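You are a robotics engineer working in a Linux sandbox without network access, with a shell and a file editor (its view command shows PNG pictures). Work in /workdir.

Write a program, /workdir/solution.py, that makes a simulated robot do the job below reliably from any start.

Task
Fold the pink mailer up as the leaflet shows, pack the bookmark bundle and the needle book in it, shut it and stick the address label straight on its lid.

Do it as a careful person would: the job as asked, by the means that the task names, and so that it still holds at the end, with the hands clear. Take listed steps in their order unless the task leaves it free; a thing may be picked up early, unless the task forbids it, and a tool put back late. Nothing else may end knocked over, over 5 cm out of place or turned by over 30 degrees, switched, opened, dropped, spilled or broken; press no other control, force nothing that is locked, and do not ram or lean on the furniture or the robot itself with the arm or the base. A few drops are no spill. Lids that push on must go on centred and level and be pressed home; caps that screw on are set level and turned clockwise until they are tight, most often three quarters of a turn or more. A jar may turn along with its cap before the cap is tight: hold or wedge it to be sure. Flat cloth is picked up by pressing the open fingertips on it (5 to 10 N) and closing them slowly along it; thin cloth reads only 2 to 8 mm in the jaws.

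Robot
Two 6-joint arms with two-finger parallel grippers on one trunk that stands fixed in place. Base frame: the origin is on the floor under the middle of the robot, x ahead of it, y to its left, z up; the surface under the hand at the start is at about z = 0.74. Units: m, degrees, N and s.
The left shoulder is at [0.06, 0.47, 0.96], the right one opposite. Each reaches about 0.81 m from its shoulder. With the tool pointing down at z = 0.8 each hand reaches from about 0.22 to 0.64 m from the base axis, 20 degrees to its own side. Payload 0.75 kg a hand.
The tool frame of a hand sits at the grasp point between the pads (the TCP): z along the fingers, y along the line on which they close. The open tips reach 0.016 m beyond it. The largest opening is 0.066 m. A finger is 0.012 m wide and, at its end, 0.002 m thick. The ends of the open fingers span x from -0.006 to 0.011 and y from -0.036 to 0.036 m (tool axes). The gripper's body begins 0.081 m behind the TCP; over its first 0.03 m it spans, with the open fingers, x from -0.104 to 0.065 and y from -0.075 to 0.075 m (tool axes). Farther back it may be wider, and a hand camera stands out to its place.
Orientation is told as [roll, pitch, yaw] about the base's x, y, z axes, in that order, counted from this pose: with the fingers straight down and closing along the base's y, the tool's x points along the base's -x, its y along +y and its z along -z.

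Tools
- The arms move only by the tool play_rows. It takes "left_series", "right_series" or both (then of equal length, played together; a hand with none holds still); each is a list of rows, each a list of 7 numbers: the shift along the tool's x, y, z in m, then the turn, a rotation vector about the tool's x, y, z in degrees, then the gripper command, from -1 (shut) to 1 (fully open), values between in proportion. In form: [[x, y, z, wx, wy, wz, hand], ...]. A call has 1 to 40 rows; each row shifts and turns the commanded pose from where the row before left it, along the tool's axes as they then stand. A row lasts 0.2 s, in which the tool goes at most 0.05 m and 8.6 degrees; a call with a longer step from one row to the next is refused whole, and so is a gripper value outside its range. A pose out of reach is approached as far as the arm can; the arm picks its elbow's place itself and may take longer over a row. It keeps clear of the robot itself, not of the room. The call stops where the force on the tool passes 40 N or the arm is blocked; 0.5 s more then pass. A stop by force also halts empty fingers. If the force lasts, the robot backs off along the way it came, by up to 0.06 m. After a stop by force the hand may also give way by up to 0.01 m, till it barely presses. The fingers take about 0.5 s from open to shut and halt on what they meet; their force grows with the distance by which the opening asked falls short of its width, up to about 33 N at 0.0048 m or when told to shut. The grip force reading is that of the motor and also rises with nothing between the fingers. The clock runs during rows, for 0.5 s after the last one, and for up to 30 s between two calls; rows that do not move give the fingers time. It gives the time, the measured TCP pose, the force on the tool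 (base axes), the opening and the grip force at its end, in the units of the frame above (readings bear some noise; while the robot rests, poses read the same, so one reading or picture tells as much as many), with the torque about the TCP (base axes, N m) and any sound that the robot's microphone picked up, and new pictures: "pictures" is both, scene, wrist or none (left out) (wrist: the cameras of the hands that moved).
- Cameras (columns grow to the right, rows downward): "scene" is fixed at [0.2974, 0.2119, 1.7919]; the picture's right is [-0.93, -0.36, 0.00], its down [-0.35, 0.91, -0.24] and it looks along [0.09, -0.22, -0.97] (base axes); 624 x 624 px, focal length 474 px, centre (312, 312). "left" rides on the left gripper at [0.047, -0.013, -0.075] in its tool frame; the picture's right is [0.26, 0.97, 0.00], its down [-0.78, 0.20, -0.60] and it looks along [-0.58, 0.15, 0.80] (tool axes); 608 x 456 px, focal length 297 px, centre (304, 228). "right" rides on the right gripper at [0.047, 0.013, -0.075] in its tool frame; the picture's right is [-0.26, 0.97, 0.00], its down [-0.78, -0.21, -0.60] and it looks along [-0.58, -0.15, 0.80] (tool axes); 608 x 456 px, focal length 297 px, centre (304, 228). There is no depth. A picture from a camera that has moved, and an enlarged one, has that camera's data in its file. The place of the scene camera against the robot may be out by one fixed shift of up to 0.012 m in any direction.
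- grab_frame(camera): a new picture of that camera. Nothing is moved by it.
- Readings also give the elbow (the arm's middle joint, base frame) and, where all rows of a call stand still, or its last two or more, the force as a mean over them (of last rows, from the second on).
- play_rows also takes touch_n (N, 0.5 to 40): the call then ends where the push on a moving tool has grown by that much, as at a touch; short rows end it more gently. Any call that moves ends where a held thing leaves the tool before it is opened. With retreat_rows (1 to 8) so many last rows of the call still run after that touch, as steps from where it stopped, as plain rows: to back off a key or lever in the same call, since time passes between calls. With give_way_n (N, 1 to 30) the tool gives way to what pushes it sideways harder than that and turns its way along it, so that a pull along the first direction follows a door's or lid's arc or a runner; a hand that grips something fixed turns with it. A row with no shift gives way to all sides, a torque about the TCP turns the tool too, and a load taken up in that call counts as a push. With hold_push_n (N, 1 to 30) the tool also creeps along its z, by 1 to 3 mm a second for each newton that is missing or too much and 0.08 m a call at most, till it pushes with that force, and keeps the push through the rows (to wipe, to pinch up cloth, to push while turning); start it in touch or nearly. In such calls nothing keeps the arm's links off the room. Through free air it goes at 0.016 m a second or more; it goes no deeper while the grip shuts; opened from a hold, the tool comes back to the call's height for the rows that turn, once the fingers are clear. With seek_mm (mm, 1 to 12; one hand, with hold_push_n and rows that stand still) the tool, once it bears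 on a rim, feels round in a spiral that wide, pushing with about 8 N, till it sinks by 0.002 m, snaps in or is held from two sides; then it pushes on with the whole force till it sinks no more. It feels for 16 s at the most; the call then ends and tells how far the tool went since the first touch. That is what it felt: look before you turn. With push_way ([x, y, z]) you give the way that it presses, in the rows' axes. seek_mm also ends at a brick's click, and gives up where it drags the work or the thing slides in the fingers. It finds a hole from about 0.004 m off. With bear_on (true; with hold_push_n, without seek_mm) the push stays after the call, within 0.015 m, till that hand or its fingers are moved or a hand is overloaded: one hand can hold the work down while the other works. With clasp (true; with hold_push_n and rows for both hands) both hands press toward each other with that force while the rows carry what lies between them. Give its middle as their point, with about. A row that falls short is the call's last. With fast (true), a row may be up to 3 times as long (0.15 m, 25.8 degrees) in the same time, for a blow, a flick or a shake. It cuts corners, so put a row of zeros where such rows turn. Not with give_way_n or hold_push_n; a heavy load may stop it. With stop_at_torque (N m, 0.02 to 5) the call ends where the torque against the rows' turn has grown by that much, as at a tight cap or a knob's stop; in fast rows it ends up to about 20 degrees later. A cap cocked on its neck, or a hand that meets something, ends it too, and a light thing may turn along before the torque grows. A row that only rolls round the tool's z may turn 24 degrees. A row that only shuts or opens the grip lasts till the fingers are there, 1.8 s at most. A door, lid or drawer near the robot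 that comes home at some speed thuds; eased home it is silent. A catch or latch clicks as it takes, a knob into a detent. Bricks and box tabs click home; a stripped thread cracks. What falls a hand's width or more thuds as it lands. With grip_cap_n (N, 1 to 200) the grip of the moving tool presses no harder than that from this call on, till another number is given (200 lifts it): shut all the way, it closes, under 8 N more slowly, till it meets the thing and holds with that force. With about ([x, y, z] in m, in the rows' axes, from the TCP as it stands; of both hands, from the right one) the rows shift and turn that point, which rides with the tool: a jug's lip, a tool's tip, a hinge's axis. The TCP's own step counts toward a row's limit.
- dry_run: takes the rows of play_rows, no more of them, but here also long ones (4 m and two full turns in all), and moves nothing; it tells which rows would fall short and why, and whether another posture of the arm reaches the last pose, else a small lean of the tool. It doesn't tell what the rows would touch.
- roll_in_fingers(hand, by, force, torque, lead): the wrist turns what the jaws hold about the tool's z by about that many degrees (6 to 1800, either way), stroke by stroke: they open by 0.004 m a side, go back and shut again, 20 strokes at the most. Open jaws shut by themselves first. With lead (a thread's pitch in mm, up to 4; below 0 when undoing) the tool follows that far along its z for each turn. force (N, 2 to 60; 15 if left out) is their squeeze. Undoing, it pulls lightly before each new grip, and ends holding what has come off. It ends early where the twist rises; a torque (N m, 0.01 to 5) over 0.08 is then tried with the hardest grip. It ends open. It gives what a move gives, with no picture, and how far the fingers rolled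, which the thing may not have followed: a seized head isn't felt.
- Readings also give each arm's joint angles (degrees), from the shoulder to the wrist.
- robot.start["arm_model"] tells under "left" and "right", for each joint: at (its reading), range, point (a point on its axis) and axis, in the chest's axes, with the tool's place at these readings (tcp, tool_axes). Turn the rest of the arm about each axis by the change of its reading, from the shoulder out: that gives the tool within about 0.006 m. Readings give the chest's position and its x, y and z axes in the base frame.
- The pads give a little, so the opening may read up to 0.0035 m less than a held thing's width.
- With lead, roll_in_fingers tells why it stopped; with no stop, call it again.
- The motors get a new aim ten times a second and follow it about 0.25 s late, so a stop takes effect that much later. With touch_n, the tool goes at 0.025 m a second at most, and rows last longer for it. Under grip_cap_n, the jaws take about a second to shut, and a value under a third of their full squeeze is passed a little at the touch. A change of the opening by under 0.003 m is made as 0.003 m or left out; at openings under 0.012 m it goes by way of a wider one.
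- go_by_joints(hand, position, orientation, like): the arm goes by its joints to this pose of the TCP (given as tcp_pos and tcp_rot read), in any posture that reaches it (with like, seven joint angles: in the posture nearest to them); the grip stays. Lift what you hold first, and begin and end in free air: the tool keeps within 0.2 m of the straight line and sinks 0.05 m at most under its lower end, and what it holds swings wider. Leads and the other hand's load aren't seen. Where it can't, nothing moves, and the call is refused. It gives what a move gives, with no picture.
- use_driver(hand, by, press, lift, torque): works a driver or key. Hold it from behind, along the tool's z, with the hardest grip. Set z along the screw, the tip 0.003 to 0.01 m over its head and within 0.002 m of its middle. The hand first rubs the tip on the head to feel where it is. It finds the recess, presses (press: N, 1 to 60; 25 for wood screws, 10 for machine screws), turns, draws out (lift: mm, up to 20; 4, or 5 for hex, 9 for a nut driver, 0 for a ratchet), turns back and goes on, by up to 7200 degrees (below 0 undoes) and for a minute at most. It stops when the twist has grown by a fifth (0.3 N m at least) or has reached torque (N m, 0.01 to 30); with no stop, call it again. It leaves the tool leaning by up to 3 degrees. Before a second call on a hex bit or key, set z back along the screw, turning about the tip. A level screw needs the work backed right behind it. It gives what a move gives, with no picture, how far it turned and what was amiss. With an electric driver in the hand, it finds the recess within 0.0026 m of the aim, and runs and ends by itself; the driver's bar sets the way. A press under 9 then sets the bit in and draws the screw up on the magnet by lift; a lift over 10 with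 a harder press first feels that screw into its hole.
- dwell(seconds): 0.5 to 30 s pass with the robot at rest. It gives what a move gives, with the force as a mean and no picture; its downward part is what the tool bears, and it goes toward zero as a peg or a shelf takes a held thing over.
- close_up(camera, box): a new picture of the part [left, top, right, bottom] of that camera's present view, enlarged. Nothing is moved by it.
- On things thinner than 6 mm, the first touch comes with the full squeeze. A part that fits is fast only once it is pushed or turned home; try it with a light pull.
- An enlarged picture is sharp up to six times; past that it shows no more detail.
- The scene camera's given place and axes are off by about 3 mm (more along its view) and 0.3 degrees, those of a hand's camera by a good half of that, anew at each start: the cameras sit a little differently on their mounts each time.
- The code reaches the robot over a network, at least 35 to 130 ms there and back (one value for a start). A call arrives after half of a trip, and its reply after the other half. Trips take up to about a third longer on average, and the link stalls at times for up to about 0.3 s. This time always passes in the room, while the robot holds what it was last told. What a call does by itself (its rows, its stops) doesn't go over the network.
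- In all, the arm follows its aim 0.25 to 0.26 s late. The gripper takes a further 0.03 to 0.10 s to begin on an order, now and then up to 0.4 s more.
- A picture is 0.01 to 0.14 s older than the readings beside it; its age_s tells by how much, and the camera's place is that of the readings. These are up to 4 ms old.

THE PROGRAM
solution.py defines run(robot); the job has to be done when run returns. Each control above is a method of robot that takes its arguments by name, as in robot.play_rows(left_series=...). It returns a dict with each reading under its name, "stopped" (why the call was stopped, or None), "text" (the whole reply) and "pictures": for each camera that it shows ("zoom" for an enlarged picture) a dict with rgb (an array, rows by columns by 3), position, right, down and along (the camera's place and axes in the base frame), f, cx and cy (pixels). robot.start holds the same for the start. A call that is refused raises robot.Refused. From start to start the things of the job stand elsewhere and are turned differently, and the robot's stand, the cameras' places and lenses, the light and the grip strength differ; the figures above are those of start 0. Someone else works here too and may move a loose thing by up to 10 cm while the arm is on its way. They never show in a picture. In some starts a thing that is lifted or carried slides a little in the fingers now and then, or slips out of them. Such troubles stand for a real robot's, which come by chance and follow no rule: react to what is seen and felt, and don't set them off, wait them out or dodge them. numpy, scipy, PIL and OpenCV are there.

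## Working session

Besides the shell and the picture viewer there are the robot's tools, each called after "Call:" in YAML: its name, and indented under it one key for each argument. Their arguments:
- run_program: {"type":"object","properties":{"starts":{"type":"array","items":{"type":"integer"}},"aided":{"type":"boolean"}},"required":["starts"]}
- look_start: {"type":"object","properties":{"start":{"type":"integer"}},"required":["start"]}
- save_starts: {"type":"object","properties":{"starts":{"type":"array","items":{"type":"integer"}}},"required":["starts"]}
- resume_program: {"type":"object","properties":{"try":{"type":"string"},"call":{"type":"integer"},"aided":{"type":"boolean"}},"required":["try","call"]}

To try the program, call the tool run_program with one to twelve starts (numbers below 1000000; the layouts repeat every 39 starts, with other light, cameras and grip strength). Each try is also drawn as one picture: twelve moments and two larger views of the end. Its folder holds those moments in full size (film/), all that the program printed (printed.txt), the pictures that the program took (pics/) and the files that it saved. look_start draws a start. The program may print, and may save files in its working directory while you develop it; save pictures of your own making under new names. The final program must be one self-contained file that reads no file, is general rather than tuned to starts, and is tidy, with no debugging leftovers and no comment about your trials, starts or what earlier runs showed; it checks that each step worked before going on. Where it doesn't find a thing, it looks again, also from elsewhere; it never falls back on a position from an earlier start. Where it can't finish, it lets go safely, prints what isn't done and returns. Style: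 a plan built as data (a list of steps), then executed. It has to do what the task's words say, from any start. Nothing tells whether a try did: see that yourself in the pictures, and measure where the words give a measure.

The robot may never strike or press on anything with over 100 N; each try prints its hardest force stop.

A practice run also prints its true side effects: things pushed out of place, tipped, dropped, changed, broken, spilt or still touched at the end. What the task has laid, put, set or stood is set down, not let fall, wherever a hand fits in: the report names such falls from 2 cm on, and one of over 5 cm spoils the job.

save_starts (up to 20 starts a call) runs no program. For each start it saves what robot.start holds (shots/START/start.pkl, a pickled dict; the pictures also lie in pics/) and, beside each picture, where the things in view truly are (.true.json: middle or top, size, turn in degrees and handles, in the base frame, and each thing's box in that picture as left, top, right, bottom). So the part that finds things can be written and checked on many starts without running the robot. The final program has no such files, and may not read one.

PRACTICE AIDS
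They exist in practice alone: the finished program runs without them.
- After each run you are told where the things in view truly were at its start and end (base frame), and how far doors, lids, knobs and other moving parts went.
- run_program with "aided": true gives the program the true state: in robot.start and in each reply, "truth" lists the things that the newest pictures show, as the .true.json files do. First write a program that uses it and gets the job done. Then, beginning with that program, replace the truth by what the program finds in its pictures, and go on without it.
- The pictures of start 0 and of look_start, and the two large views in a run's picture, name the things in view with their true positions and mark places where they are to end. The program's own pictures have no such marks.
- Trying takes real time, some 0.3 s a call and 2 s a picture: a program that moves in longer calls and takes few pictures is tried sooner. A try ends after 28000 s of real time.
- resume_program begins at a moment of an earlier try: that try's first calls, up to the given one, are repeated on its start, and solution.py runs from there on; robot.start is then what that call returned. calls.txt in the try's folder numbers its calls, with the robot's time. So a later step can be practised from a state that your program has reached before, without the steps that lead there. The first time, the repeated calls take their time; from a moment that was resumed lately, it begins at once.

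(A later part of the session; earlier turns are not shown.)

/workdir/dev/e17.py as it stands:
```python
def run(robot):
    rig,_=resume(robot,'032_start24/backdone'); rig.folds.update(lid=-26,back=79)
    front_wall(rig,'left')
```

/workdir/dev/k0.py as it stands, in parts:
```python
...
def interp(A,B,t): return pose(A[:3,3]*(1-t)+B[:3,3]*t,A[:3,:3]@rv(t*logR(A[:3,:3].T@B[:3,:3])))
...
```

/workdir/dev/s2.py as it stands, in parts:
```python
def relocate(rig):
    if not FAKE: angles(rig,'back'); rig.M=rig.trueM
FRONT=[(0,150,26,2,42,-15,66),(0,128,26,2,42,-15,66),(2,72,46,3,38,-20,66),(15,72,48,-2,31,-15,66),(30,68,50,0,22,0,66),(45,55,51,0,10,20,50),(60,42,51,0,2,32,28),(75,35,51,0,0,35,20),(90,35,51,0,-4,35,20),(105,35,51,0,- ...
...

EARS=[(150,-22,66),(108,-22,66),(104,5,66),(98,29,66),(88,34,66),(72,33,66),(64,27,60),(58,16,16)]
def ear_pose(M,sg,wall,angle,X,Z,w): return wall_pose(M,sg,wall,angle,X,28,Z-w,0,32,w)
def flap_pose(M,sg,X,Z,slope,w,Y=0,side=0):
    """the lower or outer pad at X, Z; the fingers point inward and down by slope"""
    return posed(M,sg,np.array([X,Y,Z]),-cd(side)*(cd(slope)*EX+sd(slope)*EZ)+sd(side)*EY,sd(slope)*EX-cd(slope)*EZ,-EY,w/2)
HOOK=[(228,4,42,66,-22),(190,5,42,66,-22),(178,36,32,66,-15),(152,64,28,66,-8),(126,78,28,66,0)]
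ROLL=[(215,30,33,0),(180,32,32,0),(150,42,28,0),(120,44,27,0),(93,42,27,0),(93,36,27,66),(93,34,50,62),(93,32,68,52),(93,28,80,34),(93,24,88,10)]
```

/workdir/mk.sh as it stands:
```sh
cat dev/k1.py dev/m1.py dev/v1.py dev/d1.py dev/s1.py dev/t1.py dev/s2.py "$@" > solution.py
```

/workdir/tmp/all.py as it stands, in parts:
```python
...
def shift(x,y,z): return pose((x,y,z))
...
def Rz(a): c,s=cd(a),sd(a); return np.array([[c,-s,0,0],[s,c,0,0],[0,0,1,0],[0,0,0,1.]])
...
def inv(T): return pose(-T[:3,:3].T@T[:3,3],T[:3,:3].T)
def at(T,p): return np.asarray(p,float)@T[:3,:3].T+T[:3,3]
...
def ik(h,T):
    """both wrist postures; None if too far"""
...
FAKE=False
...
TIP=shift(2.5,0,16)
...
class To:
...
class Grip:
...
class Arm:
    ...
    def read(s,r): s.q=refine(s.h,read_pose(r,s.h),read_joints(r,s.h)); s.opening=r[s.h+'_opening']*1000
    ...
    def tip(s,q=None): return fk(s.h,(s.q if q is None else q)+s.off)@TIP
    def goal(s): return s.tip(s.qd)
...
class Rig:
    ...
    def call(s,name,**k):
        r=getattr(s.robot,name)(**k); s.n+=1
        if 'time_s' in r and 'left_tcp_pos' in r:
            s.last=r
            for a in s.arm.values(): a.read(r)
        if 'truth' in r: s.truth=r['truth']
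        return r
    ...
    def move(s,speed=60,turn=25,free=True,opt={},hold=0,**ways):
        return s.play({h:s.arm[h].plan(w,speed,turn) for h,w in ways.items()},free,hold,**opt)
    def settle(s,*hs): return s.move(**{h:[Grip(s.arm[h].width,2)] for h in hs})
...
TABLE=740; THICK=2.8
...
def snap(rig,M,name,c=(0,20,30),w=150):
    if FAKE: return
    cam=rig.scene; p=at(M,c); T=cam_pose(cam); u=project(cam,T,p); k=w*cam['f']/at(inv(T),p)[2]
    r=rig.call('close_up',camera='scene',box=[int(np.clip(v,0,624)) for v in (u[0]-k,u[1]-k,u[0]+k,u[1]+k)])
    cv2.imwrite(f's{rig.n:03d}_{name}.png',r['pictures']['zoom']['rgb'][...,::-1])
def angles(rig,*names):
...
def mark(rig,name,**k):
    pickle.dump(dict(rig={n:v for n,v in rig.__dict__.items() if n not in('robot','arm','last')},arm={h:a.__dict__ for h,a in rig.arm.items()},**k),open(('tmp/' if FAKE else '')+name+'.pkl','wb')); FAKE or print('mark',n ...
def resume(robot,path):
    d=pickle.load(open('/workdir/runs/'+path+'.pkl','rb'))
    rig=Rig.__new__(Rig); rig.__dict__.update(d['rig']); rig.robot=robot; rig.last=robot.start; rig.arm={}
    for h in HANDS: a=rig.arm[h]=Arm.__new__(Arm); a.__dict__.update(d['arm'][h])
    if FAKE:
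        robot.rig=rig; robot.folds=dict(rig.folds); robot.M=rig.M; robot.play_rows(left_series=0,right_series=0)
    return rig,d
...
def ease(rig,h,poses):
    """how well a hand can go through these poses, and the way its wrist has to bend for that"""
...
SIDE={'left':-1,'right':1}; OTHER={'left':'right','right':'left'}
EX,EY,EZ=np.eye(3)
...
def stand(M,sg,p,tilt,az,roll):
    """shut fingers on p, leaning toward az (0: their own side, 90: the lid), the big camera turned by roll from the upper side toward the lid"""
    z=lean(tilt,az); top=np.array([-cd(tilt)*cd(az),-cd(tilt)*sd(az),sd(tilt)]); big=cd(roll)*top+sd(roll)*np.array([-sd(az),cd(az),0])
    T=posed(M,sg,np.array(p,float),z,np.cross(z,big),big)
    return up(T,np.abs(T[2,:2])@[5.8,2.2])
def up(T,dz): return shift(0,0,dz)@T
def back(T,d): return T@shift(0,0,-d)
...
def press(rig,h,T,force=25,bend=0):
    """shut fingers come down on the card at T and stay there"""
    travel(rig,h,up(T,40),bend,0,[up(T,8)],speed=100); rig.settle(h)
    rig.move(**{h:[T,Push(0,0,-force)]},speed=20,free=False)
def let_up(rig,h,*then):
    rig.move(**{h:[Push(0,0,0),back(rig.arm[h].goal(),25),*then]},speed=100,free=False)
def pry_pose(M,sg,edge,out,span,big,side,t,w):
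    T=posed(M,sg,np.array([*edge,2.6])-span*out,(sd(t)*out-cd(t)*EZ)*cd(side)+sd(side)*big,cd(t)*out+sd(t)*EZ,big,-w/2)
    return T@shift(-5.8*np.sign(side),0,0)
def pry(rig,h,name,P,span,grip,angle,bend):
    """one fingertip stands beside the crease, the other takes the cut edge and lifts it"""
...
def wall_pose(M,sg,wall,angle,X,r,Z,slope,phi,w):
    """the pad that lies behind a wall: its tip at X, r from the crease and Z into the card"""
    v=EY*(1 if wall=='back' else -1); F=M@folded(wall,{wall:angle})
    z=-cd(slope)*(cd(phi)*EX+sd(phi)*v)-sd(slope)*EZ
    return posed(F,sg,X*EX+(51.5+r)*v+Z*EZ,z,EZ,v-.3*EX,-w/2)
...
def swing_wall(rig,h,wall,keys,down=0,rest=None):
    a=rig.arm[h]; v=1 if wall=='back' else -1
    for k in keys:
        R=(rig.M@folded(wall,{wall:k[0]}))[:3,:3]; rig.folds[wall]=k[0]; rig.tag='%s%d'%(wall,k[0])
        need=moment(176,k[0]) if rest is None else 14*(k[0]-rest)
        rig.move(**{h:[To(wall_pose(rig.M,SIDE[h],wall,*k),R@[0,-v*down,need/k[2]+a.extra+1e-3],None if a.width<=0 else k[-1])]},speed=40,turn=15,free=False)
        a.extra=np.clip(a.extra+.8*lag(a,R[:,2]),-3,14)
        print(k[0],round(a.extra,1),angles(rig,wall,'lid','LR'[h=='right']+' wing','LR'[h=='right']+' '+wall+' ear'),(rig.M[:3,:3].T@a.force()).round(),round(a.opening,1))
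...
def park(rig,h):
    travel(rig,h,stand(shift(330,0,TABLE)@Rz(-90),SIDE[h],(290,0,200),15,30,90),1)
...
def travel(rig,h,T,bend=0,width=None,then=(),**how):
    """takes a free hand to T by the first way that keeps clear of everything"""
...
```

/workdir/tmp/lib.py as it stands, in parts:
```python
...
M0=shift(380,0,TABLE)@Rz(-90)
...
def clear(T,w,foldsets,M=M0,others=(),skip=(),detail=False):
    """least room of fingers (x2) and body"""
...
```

```bash
cd /workdir && python3 - <<'E'
s=open('dev/s2.py').read()
a=s.index('FRONT='); b=s.index('EARS=')
s=s[:a]+'''FRONT=[(0,150,26,5,42,-15,66),(0,124,26,5,42,-15,66),(2,72,46,4,38,-20,66),(15,72,48,-2,31,-15,66),(30,68,50,0,22,0,66),(45,62,51,0,10,20,50),(60,60,51,0,2,30,28),(76,60,51,0,0,32,22),(92,60,51,0,-4,32,22)]
def over(t): return t,np.interp(t,[45,75],[55,30]),51,0,np.interp(t,[45,60,90,139],[10,2,-4,-25]),np.interp(t,[45,60],[25,35]),np.interp(t,[45,60,100,139],[50,28,22,28])
def hold(rig,h,k,force,bend):
    press(rig,h,stand(rig.M,SIDE[h],*k),force,bend); relocate(rig); print('holder',at(inv(rig.M),rig.arm[h].tip()[:3,3]).round(1))
def front_wall(rig,h):
    o=OTHER[h]; sg=SIDE[h]; a=rig.arm[h]; M=rig.M; n='LR'[h=='right']
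    rig.tag='off'; let_up(rig,o); park(rig,o); relocate(rig); M=rig.M
    rig.tag='pry'; pry(rig,h,n+' front ear',lambda t,w:pry_pose(M,sg,(134.6,-77),EX,53,EY,0,t,w),53,6,28,1); relocate(rig); M=rig.M
    rig.tag='near'; travel(rig,h,shift(0,-30*sg,60)@wall_pose(M,sg,'front',*FRONT[0]),-1); hold(rig,o,((30,0,3),26,-12,-130),25,-1)
    rig.move(**{h:[up(wall_pose(rig.M,sg,'front',*FRONT[0]),4)]}); rig.settle(h); a.extra=0; mark(rig,'under')
    swing_wall(rig,h,'front',FRONT); a.extra=0; rig.folds[n+' front ear']=5
    rig.move(**{h:[To(wall_pose(rig.M,sg,'front',*FRONT[6]),(0,0,0),28),To(wall_pose(rig.M,sg,'front',*FRONT[5])@shift(0,0,0),None,50),wall_pose(rig.M,sg,'front',38,62,51,0,16,15,50)]},free=False); rig.folds['front']=46; print(angles(rig)); mark(rig,'lifted')
    rig.tag='hop'; let_up(rig,o); hold(rig,o,((77,23,3),39,-10,100),26,1)
    swing_wall(rig,h,'front',[over(t) for t in(50,62,76,90,105,118,130,139,139)],4); snap(rig,rig.M,'f139',(0,0,50),170); mark(rig,'f139')
    rig.call('dwell',seconds=30); a.extra=0
    swing_wall(rig,h,'front',[over(112),over(85)],0,85)
    rig.tag='out'; T=wall_pose(rig.M,sg,'front',*over(79)); rig.move(**{h:[To(T,(0,0,0),40),back(T,70)]},free=False); print(angles(rig)); mark(rig,'frontdone')
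'''+s[b:]
open('dev/s2.py','w').write(s)
E
sh mk.sh dev/e17.py; python3 dev/fake.py 24 | cut -c1-200
```

```text
   pry 29 l SING0
   pry 10 l l.tip-/front:-5
   near 37 l SING2
   near 39 r SING0
   front2 7 l l.fing-/L front ear:-2
   front15 6 l l.fing-/L front ear:-2 l.rail/L inner:5
   front30 8 l l.fing-/L front ear:-4 l.rail/L inner:3
   front45 9 l l.fing-/L front ear:-13
   front60 6 l l.fing-/L front ear:-13
   front76 6 l l.fing-/L front ear:-10
   front92 5 l l.fing-/L front ear:-4
   front92 12 l l.fing-/front:-7 l.fing-/L front ear:-6
   hop 5 r l.fing-/front:-3 l.fing-/L front ear:-9
   hop 47 r SING1 l.fing-/L front ear:-9
   hop 2 r l.fing-/L front ear:-9
   hop 6 r l.fing-/L front ear:-9
   front50 6 l l.fing-/L front ear:-9
   front62 5 l l.fing-/front:-2 l.fing-/L front ear:-9
   front76 5 l l.fing-/front:-6
   front130 4 l l.rail/L wing:-9
   front139 3 l l.fing+/L wing:-2 l.rail/L wing:-9
   front139 1 l l.fing+/L wing:-2 l.rail/L wing:-9
   front112 8 l l.rail/L wing:-9
   out 8 l l.fing-/front:-9
rows 366
```

```bash
cd /workdir && cat > tmp/h3.py <<'E'
exec(open('tmp/lib.py').read())
B=dict(back=82,lid=-22)
for X in(35,50,62):
  for slope in(-25,-35):
    for phi in(18,26,35):
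      print(X,slope,phi,[{a:b for a,b in clear(wall_pose(M0,-1,'front',t,X,51,0,slope+(139-t)*.45,phi,26),26,[dict(B,front=t)],detail=True).items() if a not in('f.front','f.L front ear')} for t in(120,139)])
E
python3 tmp/h3.py
```

```text
35 -25 18 [{'table': 11, 'L front ear': -3, 'L back ear': 13}, {'table': 13, 'L front ear': 3, 'L back ear': 5, 'L wing': 13}]
35 -25 26 [{'L front ear': 2, 'L back ear': 13, 'L wing': 8}, {'lid': 10, 'tuck': 14, 'L front ear': 6, 'L back ear': 4, 'L wing': 10}]
35 -25 35 [{'L front ear': 12, 'L back ear': 15, 'L wing': 6}, {'lid': 7, 'tuck': 6, 'L front ear': 15, 'L back ear': 3, 'L wing': -3}]
35 -35 18 [{'L front ear': 3}, {'L front ear': 13}]
35 -35 26 [{'L front ear': 8}, {'L front ear': 15}]
35 -35 35 [{}, {'L wing': 1}]
50 -25 18 [{'table': 11, 'L front ear': 10}, {'table': 13, 'L front ear': 13, 'L wing': 14}]
50 -25 26 [{'L front ear': 15}, {'L back ear': 14, 'L wing': 12}]
50 -25 35 [{'L wing': 6}, {'lid': 7, 'tuck': 6, 'L back ear': 13, 'L wing': 7}]
50 -35 18 [{'L front ear': 14}, {}]
50 -35 26 [{}, {}]
50 -35 35 [{}, {'L wing': 11}]
62 -25 18 [{'table': 11}, {'table': 13}]
62 -25 26 [{}, {'L wing': 14}]
62 -25 35 [{'L wing': 11}, {'lid': 10, 'tuck': 14, 'L wing': 11}]
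62 -35 18 [{}, {}]
62 -35 26 [{}, {}]
62 -35 35 [{}, {}]
```

```bash
cd /workdir && sed -i 's/^def over(t).*/def over(t): return t,np.interp(t,[45,75],[58,48]),52,0,np.interp(t,[45,60,90,139],[10,2,-8,-31]),np.interp(t,[45,60],[22,28]),np.interp(t,[45,60,90,139],[50,28,24,34])/' dev/s2.py && sh mk.sh dev/e17.py; python3 dev/fake.py 24 | cut -c1-200 | tail -8
```

```text
   front50 6 l l.fing-/L front ear:-9
   front62 4 l l.fing-/L front ear:-10
   front76 5 l l.fing-/L front ear:-8
   front90 5 l l.fing-/L front ear:-4
   front105 5 l l.fing-/front:-4
   front85 8 l l.fing-/front:-4 l.fing-/L front ear:-2
   out 8 l l.fing-/front:-7 l.fing-/L front ear:-3
rows 365
```

Call:
resume_program:
  try: "032_start24"
  call: 68
  aided: true

```text
start 24: the program ran to its end; ended at 266 s after 116 calls; force stops 0; side effects: order box is still touched; picture: runs/035_start24/film.png
truly, at the start (base frame, m): pink mailer middle [0.38, 0.101, 0.741], turned -79.0 degrees; bookmark bundle middle [0.538, 0.422, 0.753], turned -84.0 degrees; pink mailer inside top [0.384, 0.102, 0.743], turned -79.0 degrees; needle book middle [0.433, 0.414, 0.753], turned -90.0 degrees; address label middle [0.429, -0.276, 0.815], turned -107.0 degrees; pink mailer right front ear middle [0.322, -0.022, 0.741], turned to -0.0 degrees (shut 90.0, open 0.0); pink mailer right outer wall middle [0.402, -0.017, 0.741], turned to -0.0 degrees (shut 90.0, open 0.0); pink mailer front wall middle [0.301, 0.086, 0.741], turned to 0.0 degrees (shut 90.0, open 0.0); pink mailer right wall top middle [0.409, -0.05, 0.741], turned to -0.0 degrees (shut 90.0, open 0.0); pink mailer right inner wall middle [0.414, -0.081, 0.741], turned to -0.0 degrees (shut 90.0, open 0.0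); white order tray middle [0.483, 0.418, 0.746], turned -86.0 degrees; pink mailer left lid wing middle [0.519, 0.23, 0.741], turned to 0.0 degrees (shut 90.0, open 0.0); pink mailer left back ear middle [0.437, 0.224, 0.741], turned to 0.0 degrees (shut 90.0, open 0.0); pink mailer left inner wall middle [0.345, 0.283, 0.741], turned to -0.0 degrees (shut 90.0, open 0.0); pink mailer right back ear middle [0.479, 0.008, 0.741], turned to 0.0 degrees (shut 90.0, open 0.0); pink mailer left wall top middle [0.351, 0.252, 0.741], turned to -0.0 degrees (shut 90.0, open 0.0)
truly, at the end (base frame, m): pink mailer middle [0.388, 0.038, 0.741], turned -101.0 degrees; bookmark bundle middle [0.538, 0.422, 0.753], turned -84.0 degrees; pink mailer inside top [0.392, 0.037, 0.743], turned -101.0 degrees; needle book middle [0.433, 0.414, 0.753], turned -90.0 degrees; address label middle [0.429, -0.276, 0.815], turned -107.0 degrees; pink mailer right outer wall middle [0.366, -0.08, 0.742], turned to 0.3 degrees (shut 90.0, open 0.0); pink mailer right back ear middle [0.426, -0.081, 0.769], turned to -1.2 degrees (shut 90.0, open 0.0); pink mailer left front ear middle [0.353, 0.157, 0.769], turned to -2.6 degrees (shut 90.0, open 0.0); pink mailer right wall top middle [0.36, -0.113, 0.742], turned to -0.0 degrees (shut 90.0, open 0.0); pink mailer right front ear middle [0.312, -0.059, 0.769], turned to -1.1 degrees (shut 90.0, open 0.0); pink mailer back wall middle [0.446, 0.027, 0.77], turned to 75.8 degrees (shut 90.0, open 0.0); pink mailer right inner wall middle [0.354, -0.144, 0.742], turned to -0.0 degrees (shut 90.0, open 0.0); pink mailer front wall middle [0.333, 0.048, 0.77], turned to 80.7 degrees (shut 90.0, open 0.0); pink mailer right lid wing middle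 [0.466, -0.079, 0.837], turned to -0.0 degrees (shut 90.0, open 0.0); pink mailer left outer wall middle [0.411, 0.156, 0.742], turned to 0.0 degrees (shut 90.0, open 0.0); pink mailer left wall top middle [0.417, 0.189, 0.742], turned to 1.2 degrees (shut 90.0, open 0.0)
truly, parts that move: pink mailer right front ear turns from 90 (shut) to 0 (open) degrees: -0 at the start, -9.4 to -0 on the way, -1.1 at the end; pink mailer right outer wall turns from 90 (shut) to 0 (open) degrees: -0 at the start, -0 to 2.3 on the way, 0.3 at the end; pink mailer front wall turns from 90 (shut) to 0 (open) degrees: 0 at the start, 0 to 139.4 on the way, 80.7 at the end; pink mailer right wall top turns from 90 (shut) to 0 (open) degrees: -0 at the start, -0 to -0 on the way, -0 at the end; pink mailer right inner wall turns from 90 (shut) to 0 (open) degrees: -0 at the start, -0 to -0 on the way, -0 at the end; pink mailer left lid wing turns from 90 (shut) to 0 (open) degrees: 0 at the start, 0 to 11.6 on the way, 11.5 at the end; pink mailer left back ear turns from 90 (shut) to 0 (open) degrees: 0 at the start, -1.3 to 0 on the way, -1.2 at the end; pink mailer left inner wall turns from 90 (shut) to 0 (open) degrees: -0 at the start, -0 to 0.3 on the way, 0.3 at the end
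pry L front ear 53.9 51.8 LFE=35 @[371  47 742]-94 LFE=12 @[371  44 741]-94
holder [33.4 -1.1  3.1]
mark under 88
0 -0.2 front=0 lid=-25 LFE=12 @[371  44 741]-94 [-2. -1.  3.] 65.8
0 -0.3 front=0 lid=-25 LFE=14 @[371  44 741]-94 [ 5.  1. -3.] 65.8
2 1.3 front=4 lid=-25 LFE=41 @[371  42 741]-93 [32.  2. -8.] 66.1
15 2.7 front=8 LFE=34 @[368  41 742]-90 [22.  7.  4.] 66.1
30 2.5 front=26 LFE=27 @[368  41 744]-90 [27. 12.  2.] 66.1
45 2.8 front=47 LFE=20 @[370  39 744]-89 [22. 15.  0.] 52.2
60 1.1 front=61 LFE=18 @[375  38 743]-91 [1. 5. 2.] 29.0
76 -1.8 front=77 LFE=18 @[377  37 741]-93 [-7.  2.  7.] 23.8
92 -3.0 front=93 LFE=18 @[377  37 741]-93 [ 5. 12.  2.] 23.8
front=46 back=77 lid=-25 LFE=18 @[377  37 741]-93
mark lifted 128
holder [73.5 16.1  3.3]
50 -3.0 front=58 LFE=18 @[377  39 741]-94 [ 4.  5. -1.] 44.1
62 -3.0 front=66 LFE=18 @[377  39 741]-94 [ 4.  5. -0.] 28.0
76 -3.0 front=79 LFE=18 @[378  39 742]-95 [-5. -0.  3.] 25.9
90 -3.0 front=87 LFE=18 @[383  39 741]-97 [-7. -1.  6.] 25.9
105 -3.0 front=98 LFE=18 @[386  38 741]-99 [-1.  6.  1.] 25.9
118 -3.0 front=113 LFE=17 @[387  38 744]-100 [-1.  7. -2.] 31.5
130 -3.0 front=128 LFE=-6 @[388  38 741]-101 [0. 6. 2.] 30.8
139 -3.0 front=138 LFE=-10 @[388  38 741]-101 [-8. -3.  0.] 33.3
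139 -3.0 front=139 LFE=-12 @[388  38 741]-101 [-5.  0.  1.] 33.3
mark f139 171
112 -3.0 front=107 LFE=-3 @[388  38 741]-101 [2. 2. 2.] 28.0
85 0.0 front=81 LFE=-3 @[388  38 741]-101 [6. 5. 2.] 24.8
front=81 back=76 LFE=-3 @[388  38 741]-101
mark frontdone 184
```

```bash
cd /workdir && python3 - <<'E'
s=open('dev/s2.py').read()
s=s.replace("(72,33,66),(64,27,60),(58,16,16)]","(74,33,66),(66,27,58),(63,13,13)]")
s+='''
def err(rig,h): a=rig.arm[h]; return (rig.M[:3,:3].T@(a.tip()-a.goal())[:3,3]).round().astype(int)
def fold_ear(rig,h,wall):
    sg=SIDE[h]; n='LR'[h=='right']+' '+wall+' ear'; a=rig.arm[h]; P=lambda k:ear_pose(rig.M,sg,wall,rig.folds[wall],*k); rig.tag=n
    _,bend=ease(rig,h,[P(k) for k in EARS]); travel(rig,h,P(EARS[0]),bend,66); rig.settle(h)
    rig.move(**{h:[P(k) for k in EARS[1:5]]},speed=50,free=False); rig.folds[n]=90; print(angles(rig,n,wall),err(rig,h))
    rig.move(**{h:[To(P(k),None,k[2]) for k in EARS[5:7]]},speed=30,free=False); rig.folds[n]=135; print(angles(rig,n,wall),err(rig,h))
    rig.folds[n]=160; rig.move(**{h:[To(P(EARS[7]),None,EARS[7][2])]},speed=15,free=False,hold=3); print(angles(rig,n,wall),err(rig,h),round(a.opening,1)); rig.call('dwell',seconds=5)
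    rig.folds[n]=88; rig.move(**{h:[To(P((70,34,58)),None,58),To(P((96,34,66)),None,66),P((140,34,66))]},speed=40,free=False); print(angles(rig))
def learn(rig):
    if not FAKE: angles(rig); rig.folds.update(rig.true); rig.M=rig.trueM
def raise_side(rig,h):
    sg=SIDE[h]; n='LR'[h=='right']+' '; a=rig.arm[h]; A=lambda:angles(rig,n+'outer',n+'top',n+'inner',n+'front ear',n+'back ear')
    rig.tag='pry'; pry(rig,h,n+'inner',lambda t,w:pry_pose(rig.M,sg,(213.3,-24),EX,60,-EY,0,t,w),60,7,28,0); relocate(rig)
    P=lambda k:flap_pose(rig.M,sg,*k); _,bend=ease(rig,h,[P(k) for k in HOOK+ROLL])
    rig.tag='hook'; travel(rig,h,up(P(HOOK[0]),30),bend,66,[up(P(HOOK[0]),4)]); rig.settle(h)
    for k in HOOK: rig.move(**{h:[P(k)]},speed=50,free=False); print(k[:2],A(),err(rig,h))
    rig.move(**{h:[P((185,50,30,66)),To(P((235,40,33,66)),None,66),Grip(0),P(ROLL[0])]},speed=80,free=False); print(A()); mark(rig,'hooked')
    for k in ROLL[1:]:
        rig.tag='roll%d'%k[3]; rig.move(**{h:[To(P(k),None,k[3])]},speed=40,turn=20,free=False); print(k,A(),err(rig,h),round(a.opening),rig.last.get('sound',''))
    snap(rig,rig.M,'side',(50*sg,0,30),130); mark(rig,'rolled')
'''
open('dev/s2.py','w').write(s)
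E
cat > dev/e18.py <<'E'
def run(robot):
    rig,_=resume(robot,'035_start24/frontdone'); rig.folds.update(front=81,back=76); learn(rig)
    let_up(rig,'right'); hold(rig,'right',((42,-12,3),32,-5,-120),25,-1)
    fold_ear(rig,'left','front'); learn(rig); fold_ear(rig,'left','back'); learn(rig); mark(rig,'ears')
    raise_side(rig,'left')
E
sh mk.sh dev/e18.py; python3 dev/fake.py 24 | cut -c1-200
```

```text
   out 46 r SING0
   L front ear 13 l l.fing+/L front ear:-4
   L front ear 7 l l.tip-/L front ear:-6 l.fing-/front:-3 l.fing-/L front ear:-8
   L back ear 40 l SING2 l.cam/table:5
   L back ear 2 l l.cam/table:5
   L back ear 13 l l.cam/table:5
   L back ear 5 l l.fing-/L back ear:-12
   L back ear 7 l l.fing-/back:-3 l.fing-/L back ear:-10 l.fing+/L wing:-8 l.rail/L wing:2
   hook 27 l SING4
   hook 4 l l.fing-/L inner:-4
   hook 15 l l.rail/tray:-8
   roll0 5 l l.rail/tray:-8
   roll0 4 l l.rail/tray:-7
   roll0 4 l l.rail/L inner:-0Traceback (most recent call last):
  File "/workdir/dev/fake.py", line 38, in <module>
    f=Fake(int(sys.argv[1])); G['run'](f); print('rows',f.rows)
                              ~~~~~~~~^^^
  File "<string>", line 517, in run
  File "<string>", line 511, in raise_side
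  File "<string>", line 175, in move
  File "<string>", line 127, in plan
OutOfReach: the left wrist cannot follow to [383. 127. 764.]
```

```bash
cd /workdir && cat > tmp/h3.py <<'E'
exec(open('tmp/lib.py').read())
for M in (shift(388,38,TABLE)@Rz(-101),shift(380,-30,TABLE)@Rz(-85)):
  for k in HOOK[::2]+ROLL[::1]:
    print(k,np.round(ik('left',flap_pose(M,-1,*k)@inv(TIP))).astype(int).tolist())
E
python3 tmp/h3.py
```

```text
(228, 4, 42, 66, -22) [[-10, 36, 113, -64, 56, -129], [-10, 36, 113, 116, -56, 51]]
(178, 36, 32, 66, -15) [[-14, 36, 111, -73, 62, -128], [-14, 36, 111, 107, -62, 52]]
(126, 78, 28, 66, 0) [[-20, 33, 107, -77, 64, -135], [-20, 33, 107, 103, -64, 45]]
(215, 30, 33, 0) [[-6, 42, 106, -67, 65, -125], [-6, 42, 106, 113, -65, 55]]
(180, 32, 32, 0) [[-11, 42, 106, -72, 63, -126], [-11, 42, 106, 108, -63, 54]]
(150, 42, 28, 0) [[-14, 43, 106, -77, 65, -125], [-14, 43, 106, 103, -65, 55]]
(120, 44, 27, 0) [[-18, 43, 105, -81, 64, -125], [-18, 43, 105, 99, -64, 55]]
(93, 42, 27, 0) [[-22, 44, 104, -84, 62, -126], [-22, 44, 104, 96, -62, 54]]
(93, 36, 27, 66) [[-24, 41, 105, -84, 61, -130], [-24, 41, 105, 96, -61, 50]]
(93, 34, 50, 62) [[-32, 35, 101, -58, 45, -158], [-32, 35, 101, 122, -45, 22]]
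(93, 32, 68, 52) [[-39, 35, 94, -29, 44, 172], [-39, 35, 94, 151, -44, -8]]
(93, 28, 80, 34) [[-43, 38, 89, -11, 49, 155], [-43, 38, 89, 169, -49, -25]]
(93, 24, 88, 10) [[-44, 40, 86, -2, 54, 148], [-44, 40, 86, 178, -54, -32]]
(228, 4, 42, 66, -22) [[-27, 29, 132, -103, 40, -116], [-27, 29, 132, 77, -40, 64]]
(178, 36, 32, 66, -15) [[-30, 29, 128, -109, 47, -116], [-30, 29, 128, 71, -47, 64]]
(126, 78, 28, 66, 0) [[-35, 27, 120, -107, 46, -126], [-35, 27, 120, 73, -46, 54]]
(215, 30, 33, 0) [[-20, 34, 130, -104, 51, -109], [-20, 34, 130, 76, -51, 71]]
(180, 32, 32, 0) [[-26, 35, 126, -108, 50, -111], [-26, 35, 126, 72, -50, 69]]
(150, 42, 28, 0) [[-29, 37, 123, -113, 52, -111], [-29, 37, 123, 67, -52, 69]]
(120, 44, 27, 0) [[-33, 38, 119, -116, 51, -113], [-33, 38, 119, 64, -51, 67]]
(93, 42, 27, 0) [[-36, 40, 115, -117, 49, -115], [-36, 40, 115, 63, -49, 65]]
(93, 36, 27, 66) [[-38, 37, 114, -115, 46, -120], [-38, 37, 114, 65, -46, 60]]
(93, 34, 50, 62) [[-44, 33, 104, -68, 27, -171], [-44, 33, 104, 112, -27, 9]]
(93, 32, 68, 52) [[-49, 37, 91, -22, 36, 142], [-49, 37, 91, 158, -36, -38]]
(93, 28, 80, 34) [[-52, 41, 82, -7, 49, 128], [-52, 41, 82, 173, -49, -52]]
(93, 24, 88, 10) [[-53, 44, 77, -1, 58, 123], [-53, 44, 77, 179, -58, -57]]
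```

```bash
cd /workdir && python3 - <<'E'
s=open('dev/s2.py').read()
a=s.index('ROLL='); b=s.index('\n',a)
s=s[:a]+"ROLL=[(215,32,42,0),(178,32,40,0),(150,42,33,0),(120,44,30,0),(93,42,30,0),(93,36,28,66),(93,34,50,62,0,-2),(93,32,68,52,0,-6),(93,28,80,34,0,-9),(93,24,87,10,0,-10)]"+s[b:]
s=s.replace("P((235,40,33,66))","P((235,40,42,66))")
open('dev/s2.py','w').write(s)
E
sh mk.sh dev/e18.py; python3 dev/fake.py 24 -q | cut -c1-200 | tail -5
```

```text
   L back ear 5 l[-22  50  89 -80  61 118] l.fing-/L back ear:-12
   L back ear 7 l[-23  49  91 -81  60 119] l.fing-/back:-3 l.fing-/L back ear:-10 l.fing+/L wing:-8 l.rail/L wing:2
   hook 27 l SING4[-10  30 126 100 -49  60]
   hook 4 l[-16  31 124  95 -46  59] l.fing-/L inner:-4
rows 339
```

Call:
resume_program:
  try: "035_start24"
  call: 184
  aided: true

```text
start 24: the program crashed; ended at 300 s after 25 calls; force stops 0; side effects: order box is still touched; picture: runs/036_start24/film.png
truly, at the start (base frame, m): pink mailer middle [0.38, 0.101, 0.741], turned -79.0 degrees; bookmark bundle middle [0.538, 0.422, 0.753], turned -84.0 degrees; pink mailer inside top [0.384, 0.102, 0.743], turned -79.0 degrees; needle book middle [0.433, 0.414, 0.753], turned -90.0 degrees; address label middle [0.429, -0.276, 0.815], turned -107.0 degrees; pink mailer right front ear middle [0.322, -0.022, 0.741], turned to -0.0 degrees (shut 90.0, open 0.0); pink mailer right outer wall middle [0.402, -0.017, 0.741], turned to -0.0 degrees (shut 90.0, open 0.0); pink mailer front wall middle [0.301, 0.086, 0.741], turned to 0.0 degrees (shut 90.0, open 0.0); pink mailer right wall top middle [0.409, -0.05, 0.741], turned to -0.0 degrees (shut 90.0, open 0.0); pink mailer right inner wall middle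 [0.414, -0.081, 0.741], turned to -0.0 degrees (shut 90.0, open 0.0); white order tray middle [0.483, 0.418, 0.746], turned -86.0 degrees; pink mailer left lid wing middle [0.519, 0.23, 0.741], turned to 0.0 degrees (shut 90.0, open 0.0); pink mailer left back ear middle [0.437, 0.224, 0.741], turned to 0.0 degrees (shut 90.0, open 0.0); pink mailer left inner wall middle [0.345, 0.283, 0.741], turned to -0.0 degrees (shut 90.0, open 0.0); pink mailer right back ear middle [0.479, 0.008, 0.741], turned to 0.0 degrees (shut 90.0, open 0.0); pink mailer left wall top middle [0.351, 0.252, 0.741], turned to -0.0 degrees (shut 90.0, open 0.0)
truly, at the end (base frame, m): pink mailer middle [0.39, 0.034, 0.741], turned -103.0 degrees; bookmark bundle middle [0.538, 0.422, 0.753], turned -84.0 degrees; pink mailer inside top [0.394, 0.033, 0.743], turned -103.0 degrees; needle book middle [0.433, 0.414, 0.753], turned -90.0 degrees; address label middle [0.429, -0.276, 0.815], turned -107.0 degrees; pink mailer front wall middle [0.333, 0.047, 0.77], turned to 75.0 degrees (shut 90.0, open 0.0); pink mailer right front ear middle [0.307, -0.06, 0.768], turned to -1.0 degrees (shut 90.0, open 0.0); pink mailer right outer wall middle [0.362, -0.084, 0.742], turned to 0.3 degrees (shut 90.0, open 0.0); pink mailer left front ear middle [0.374, 0.125, 0.774], turned to 95.1 degrees (shut 90.0, open 0.0); pink mailer left wall top middle [0.425, 0.183, 0.742], turned to 1.0 degrees (shut 90.0, open 0.0); pink mailer left inner wall middle [0.433, 0.214, 0.742], turned to 0.2 degrees (shut 90.0, open 0.0); pink mailer left outer wall middle [0.418, 0.151, 0.742], turned to 0.0 degrees (shut 90.0, open 0.0); pink mailer back wall middle [0.447, 0.02, 0.77], turned to 75.6 degrees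 (shut 90.0, open 0.0); pink mailer right back ear middle [0.422, -0.087, 0.769], turned to -1.1 degrees (shut 90.0, open 0.0); pink mailer right wall top middle [0.354, -0.116, 0.742], turned to -0.0 degrees (shut 90.0, open 0.0); pink mailer left back ear middle [0.473, 0.127, 0.769], turned to -1.1 degrees (shut 90.0, open 0.0)
truly, parts that move: pink mailer right front ear turns from 90 (shut) to 0 (open) degrees: -0 at the start, -9.4 to -0 on the way, -1 at the end; pink mailer right outer wall turns from 90 (shut) to 0 (open) degrees: -0 at the start, -0 to 2.3 on the way, 0.3 at the end; pink mailer front wall turns from 90 (shut) to 0 (open) degrees: 0 at the start, 0 to 139.4 on the way, 75 at the end; pink mailer right wall top turns from 90 (shut) to 0 (open) degrees: -0 at the start, -0 to -0 on the way, -0 at the end; pink mailer right inner wall turns from 90 (shut) to 0 (open) degrees: -0 at the start, -0 to -0 on the way, -0 at the end; pink mailer left lid wing turns from 90 (shut) to 0 (open) degrees: 0 at the start, 0 to 11.6 on the way, 11.5 at the end; pink mailer left back ear turns from 90 (shut) to 0 (open) degrees: 0 at the start, -1.3 to 0 on the way, -1.1 at the end; pink mailer left inner wall turns from 90 (shut) to 0 (open) degrees: -0 at the start, -0 to 0.3 on the way, 0.2 at the end
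holder [ 41.8 -12.7   3.2]
front=85 LFE=87 @[390  34 741]-103 [-4  1 -3]
front=75 LFE=130 @[390  34 741]-103 [-4  3 -3]
front=74 LFE=162 @[390  34 741]-103 [-3  0 -3] 11.2
front=75 back=76 LFE=95 @[390  34 741]-103
Traceback (most recent call last):
  File "solution.py", line 516, in run
    fold_ear(rig,'left','front'); learn(rig); fold_ear(rig,'left','back'); learn(rig); mark(rig,'ears')
                                              ~~~~~~~~^^^^^^^^^^^^^^^^^^^
  File "solution.py", line 496, in fold_ear
    _,bend=ease(rig,h,[P(k) for k in EARS]); travel(rig,h,P(EARS[0]),bend,66); rig.settle(h)
                                             ~~~~~~^^^^^^^^^^^^^^^^^^^^^^^^^^
  File "solution.py", line 440, in travel
    q0,q1=a.qd,a.solve(T,np.array([0,0,0,0,bend*90,0]),(0,0,0,1,abs(bend)*100,.3)) if bend else a.solve(T,a.qd)
               ~~~~~~~^^^^^^^^^^^^^^^^^^^^^^^^^^^^^^^^^^^^^^^^^^^^^^^^^^^^^^^^^^^^
  File "solution.py", line 98, in solve
    if not qs: raise OutOfReach(f'the {s.h} hand cannot reach {T[:3,3].round()}')
               ^^^^^^^^^^^^^^^^^^^^^^^^^^^^^^^^^^^^^^^^^^^^^^^^^^^^^^^^^^^^^^^^^^
<run_path>.OutOfReach: the left hand cannot reach [534. 155. 754.]
```

```bash
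cd /workdir && python3 - <<'E'
s=open('dev/s2.py').read()
a=s.index("    rig.call('dwell',seconds=30); a.extra=0\n    swing_wall(rig,h,'front',[over(112)"); b=s.index('def ear_pose')
s=s[:a]+'''def front_end(rig,h,goal):
    o=OTHER[h]; sg=SIDE[h]; a=rig.arm[h]
    rig.call('dwell',seconds=30); a.extra=0
    swing_wall(rig,h,'front',[over(112),over(85)],0,85); relocate(rig)
    K=lambda M,Z,w:wall_pose(M,sg,'front',82,48,50,Z,0,30,w)
    rig.move(**{h:[To(K(rig.M,-8,19),(0,0,0),19)]},free=False); rig.tag='off'; let_up(rig,o,up(rig.arm[o].goal(),70))
    rig.held={h:2.8}; rig.move(**{h:[To(K(rig.M,0,2.8),None,3),Grip(0,4)]},speed=20,free=False); rig.M=goal
    rig.tag='square'; rig.move(**{h:[K(goal,0,2.8)]},speed=30,turn=10,free=False,hold=2); rig.held={}
    rig.move(**{h:[Grip(30),back(K(goal,0,2.8),60)]},free=False); print(angles(rig)); mark(rig,'frontdone')
EARS=[(150,-22,8),(108,-22,8),(104,5,24),(98,29,35),(88,34,33),(74,33,31),(66,26,24),(63,15,13)]
'''+s[b:]
s=s.replace("travel(rig,h,P(EARS[0]),bend,66)","travel(rig,h,P(EARS[0]),bend,8)").replace("[P(k) for k in EARS[1:5]]","[To(P(k),None,k[2]) for k in EARS[1:5]]")
s=s.replace("[To(P((70,34,58)),None,58),To(P((96,34,66)),None,66),P((140,34,66))]","[To(P((72,34,38)),None,38),To(P((96,34,42)),None,42),P((140,34,42))]")
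open('dev/s2.py','w').write(s)
E
cat > dev/e18.py <<'E'
def run(robot):
    rig,_=resume(robot,'035_start24/f139'); front_end(rig,'left',shift(370,40,TABLE)@Rz(-90)); rig.folds.update(front=81,back=76); learn(rig)
    hold(rig,'right',((42,-12,3),32,-5,-120),25,-1)
    fold_ear(rig,'left','front'); learn(rig); fold_ear(rig,'left','back'); learn(rig); mark(rig,'ears')
    raise_side(rig,'left')
E
sh mk.sh dev/e18.py; python3 dev/fake.py 24 | cut -c1-200
```

```text
   front112 8 l r.fing-/R front ear:-8
   front85 8 l l.fing-/front:-4 l.fing-/L front ear:-2
   front85 2 l l.fing-/front:-6 l.fing-/L front ear:-3
   off 8 r l.fing-/front:-6 l.fing-/L front ear:-2
   off 5 l l.fing-/L front ear:-3
   square 5 l l.fing-/front:-5 l.fing-/L front ear:-2
   square 9 l l.fing-/front:-6 l.fing-/L front ear:-3
   square 46 r SING0
   L front ear 11 l l.fing-/L front ear:-8 l.fing+/L front ear:-5
   L front ear 5 l l.fing-/L front ear:-14
   L front ear 6 l l.tip-/L front ear:-5 l.fing-/L front ear:-8
   L back ear 36 l SING3
   L back ear 5 l l.fing-/L back ear:-12 l.fing+/L wing:-7 l.rail/L wing:4
   L back ear 6 l l.fing-/back:-2 l.fing-/L back ear:-11 l.fing+/L wing:-8 l.rail/L wing:1
   L back ear 12 l l.fing+/L wing:-5
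   hook 28 l SING0
   hook 4 l l.fing-/L inner:-5
rows 373
```

Call:
resume_program:
  try: "035_start24"
  call: 171
  aided: true

```text
start 24: the program ran to its end; ended at 383 s after 110 calls; force stops 1, the hardest at 40 N; side effects: order box is still touched; picture: runs/037_start24/film.png
truly, at the start (base frame, m): pink mailer middle [0.38, 0.101, 0.741], turned -79.0 degrees; bookmark bundle middle [0.538, 0.422, 0.753], turned -84.0 degrees; pink mailer inside top [0.384, 0.102, 0.743], turned -79.0 degrees; needle book middle [0.433, 0.414, 0.753], turned -90.0 degrees; address label middle [0.429, -0.276, 0.815], turned -107.0 degrees; pink mailer right front ear middle [0.322, -0.022, 0.741], turned to -0.0 degrees (shut 90.0, open 0.0); pink mailer right outer wall middle [0.402, -0.017, 0.741], turned to -0.0 degrees (shut 90.0, open 0.0); pink mailer front wall middle [0.301, 0.086, 0.741], turned to 0.0 degrees (shut 90.0, open 0.0); pink mailer right wall top middle [0.409, -0.05, 0.741], turned to -0.0 degrees (shut 90.0, open 0.0); pink mailer right inner wall middle [0.414, -0.081, 0.741], turned to -0.0 degrees (shut 90.0, open 0.0); white order tray middle [0.483, 0.418, 0.746], turned -86.0 degrees; pink mailer left lid wing middle [0.519, 0.23, 0.741], turned to 0.0 degrees (shut 90.0, open 0.0); pink mailer left back ear middle [0.437, 0.224, 0.741], turned to 0.0 degrees (shut 90.0, open 0.0); pink mailer left inner wall middle [0.345, 0.283, 0.741], turned to -0.0 degrees (shut 90.0, open 0.0); pink mailer right back ear middle [0.479, 0.008, 0.741], turned to 0.0 degrees (shut 90.0, open 0.0); pink mailer left wall top middle [0.351, 0.252, 0.741], turned to -0.0 degrees (shut 90.0, open 0.0)
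truly, at the end (base frame, m): pink mailer middle [0.369, 0.035, 0.741], turned -92.0 degrees; bookmark bundle middle [0.538, 0.422, 0.753], turned -84.0 degrees; pink mailer inside top [0.373, 0.035, 0.743], turned -92.0 degrees; needle book middle [0.433, 0.414, 0.753], turned -90.0 degrees; address label middle [0.429, -0.276, 0.815], turned -107.0 degrees; pink mailer left outer wall middle [0.372, 0.156, 0.741], turned to 0.0 degrees (shut 90.0, open 0.0); pink mailer left back ear middle [0.424, 0.143, 0.77], turned to 11.5 degrees (shut 90.0, open 0.0); pink mailer left front ear middle [0.318, 0.147, 0.769], turned to 2.6 degrees (shut 90.0, open 0.0); pink mailer front wall middle [0.314, 0.037, 0.77], turned to 82.8 degrees (shut 90.0, open 0.0); pink mailer right front ear middle [0.311, -0.073, 0.769], turned to -1.0 degrees (shut 90.0, open 0.0); pink mailer right outer wall middle [0.366, -0.085, 0.742], turned to 0.6 degrees (shut 90.0, open 0.0); pink mailer left wall top middle [0.373, 0.189, 0.742], turned to 0.4 degrees (shut 90.0, open 0.0); pink mailer back wall middle [0.426, 0.034, 0.771], turned to 78.9 degrees (shut 90.0, open 0.0); pink mailer right back ear middle [0.423, -0.076, 0.769], turned to -1.0 degrees (shut 90.0, open 0.0); pink mailer left inner wall middle [0.374, 0.22, 0.745], turned to 5.6 degrees (shut 90.0, open 0.0); pink mailer right wall top middle [0.365, -0.118, 0.742], turned to -0.0 degrees (shut 90.0, open 0.0)
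truly, parts that move: pink mailer right front ear turns from 90 (shut) to 0 (open) degrees: -0 at the start, -9.4 to -0 on the way, -1 at the end; pink mailer right outer wall turns from 90 (shut) to 0 (open) degrees: -0 at the start, -0 to 2.3 on the way, 0.6 at the end; pink mailer front wall turns from 90 (shut) to 0 (open) degrees: 0 at the start, 0 to 139.4 on the way, 82.8 at the end; pink mailer right wall top turns from 90 (shut) to 0 (open) degrees: -0 at the start, -0 to -0 on the way, -0 at the end; pink mailer right inner wall turns from 90 (shut) to 0 (open) degrees: -0 at the start, -0 to -0 on the way, -0 at the end; pink mailer left lid wing turns from 90 (shut) to 0 (open) degrees: 0 at the start, 0 to 20.6 on the way, 11.4 at the end; pink mailer left back ear turns from 90 (shut) to 0 (open) degrees: 0 at the start, -1.3 to 29.1 on the way, 11.5 at the end; pink mailer left inner wall turns from 90 (shut) to 0 (open) degrees: -0 at the start, -0 to 23.3 on the way, 5.6 at the end
112 -3.0 front=106 LFE=-3 @[388  38 741]-101 [1. 1. 1.] 28.0
85 -0.5 front=82 LFE=-3 @[388  38 741]-101 [ 3.  1. -1.] 24.8
front=81 back=75 lid=-25 LFE=-3 @[371  38 741]-90
mark frontdone 189
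holder [ 43.2 -12.5   3.5]
front=92 LFE=12 @[383  29 741]-100 [-3 -3 -3]
front=91 LFE=8 @[384  28 741]-101 [-1 -1 -2]
front=83 LFE=3 @[384  28 741]-101 [-1 -1 -1] 12.9
front=83 back=74 LFE=3 @[385  27 741]-101
back=95 LBE=29 @[381  30 741]-99 [-20   8  -6]
back=96 LBE=15 @[381  29 741]-99 [-22  11   0]
back=86 LBE=18 @[381  29 741]-99 [-19  10   0] 12.9
front=83 back=79 LBE=12 LW=11 @[369  35 741]-91
mark ears 229
pry L inner 61.6 59.8 LI=23 @[369  35 741]-91 LI=5 @[369  35 741]-91
(228, 4) LFE=3 LBE=12 LO=0 LT=1 LI=5 @[369  35 741]-91 [0 0 0]
STOP 243 stopped in row 4 (left hand): the force on the tool passed its limit at 40 N (the readings are from after the stop); the commanded pose is now the measured one
(190, 5) LFE=3 LBE=12 LO=0 LT=1 LI=5 @[369  35 741]-91 [0 0 0]
(178, 36) LFE=3 LBE=12 LO=0 LT=0 LI=6 @[369  35 741]-92 [-3 -1 -2]
(152, 64) LFE=3 LBE=12 LO=0 LT=0 LI=6 @[369  35 741]-92 [-2 -1 -3]
(126, 78) LFE=3 LBE=12 LO=0 LT=0 @[369  35 741]-92 [-2 -2 -3]
LFE=3 LBE=12 LO=0 LT=0 LI=6 @[369  35 741]-92
mark hooked 254
(178, 32, 40, 0) LFE=3 LBE=12 LO=0 LT=0 LI=6 @[369  35 741]-92 [-3 -2 -2] 0 
(150, 42, 33, 0) LFE=3 LBE=12 LO=0 LT=0 LI=6 @[369  35 741]-92 [-3 -2 -2] 0 
(120, 44, 30, 0) LFE=3 LBE=12 LO=0 LT=0 LI=6 @[369  35 741]-92 [-3 -1 -3] 0 
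(93, 42, 30, 0) LFE=3 LBE=12 LO=0 LT=0 LI=6 @[369  35 741]-92 [-4 -1 -2] 0 
(93, 36, 28, 66) LFE=3 LBE=12 LO=0 LT=0 @[369  35 741]-92 [-4 -2 -5] 66 
(93, 34, 50, 62, 0, -2) LFE=3 LBE=12 LO=0 LT=0 @[369  35 741]-92 [-3 -3 -5] 63 
(93, 32, 68, 52, 0, -6) LFE=3 LBE=12 LO=0 LT=0 @[369  35 741]-92 [-4 -1 -5] 52 
(93, 28, 80, 34, 0, -9) LFE=3 LBE=12 LO=0 LT=0 @[369  35 741]-92 [-5 -2 -5] 34 
(93, 24, 87, 10, 0, -10) LFE=3 LBE=12 LO=0 LT=0 LI=6 @[369  35 741]-92 [-4 -1 -4] 10 
mark rolled 281
```

```bash
cd /workdir && ls runs/037_start24/film | tr '\n' ' '; ls runs/037_start24/pics | grep png | head -40 | tr '\n' ' '; sed -n '190,215p' runs/037_start24/calls.txt | tr '\n' ';'
```

```text
00_123s.png 01_164s.png 02_208s.png 03_264s.png 04_293s.png 05_305s.png 06_329s.png 07_350s.png 08_362s.png 09_372s.png 10_378s.png 11_383s.png 199_zoom.png 203_scene.png 204_left.png 205_right.png 207_scene.png 208_left.png 209_right.png 210_scene.png 216_scene.png 217_left.png 218_right.png 219_scene.png 220_left.png 221_right.png 226_scene.png 230_scene.png 232_scene.png 234_scene.png 237_scene.png 238_left.png 239_right.png 240_scene.png 241_left.png 242_right.png 246_scene.png 248_scene.png 250_scene.png 253_scene.png 254_left.png 255_right.png 256_scene.png 257_left.png 258_right.png 265_scene.png 267_scene.png 268_scene.png 272_scene.png 274_scene.png 276_scene.png 278_scene.png 190 273.9 s grab_frame;191 273.9 s grab_frame;192 274.0 s grab_frame;193 282.7 s play_rows;194 284.5 s play_rows;195 285.4 s play_rows;196 287.0 s play_rows;197 287.1 s grab_frame;198 288.6 s play_rows;199 289.6 s play_rows;200 292.9 s play_rows;201 292.9 s grab_frame;202 294.5 s play_rows;203 294.6 s grab_frame;204 296.3 s play_rows;205 296.4 s grab_frame;206 301.9 s dwell;207 304.9 s play_rows;208 304.9 s grab_frame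;209 305.0 s grab_frame;210 305.0 s grab_frame;211 305.1 s grab_frame;212 305.1 s grab_frame;213 305.2 s grab_frame;214 313.5 s play_rows;215 314.4 s play_rows;
```

```bash
cd /workdir && python3 - <<'E'
import cv2,numpy as np,glob
d='runs/037_start24/'
ims=[cv2.resize(cv2.imread(d+'film/04_293s.png')[80:320,130:450],(608,456),interpolation=cv2.INTER_CUBIC),cv2.imread(d+'pics/217_left.png'),cv2.imread(d+'pics/238_left.png'),cv2.imread(d+'pics/254_left.png')]
cv2.imwrite('tmp/a.png',np.vstack([np.hstack(ims[:2]),np.hstack(ims[2:])]))
E
```

```text
(no output)
```

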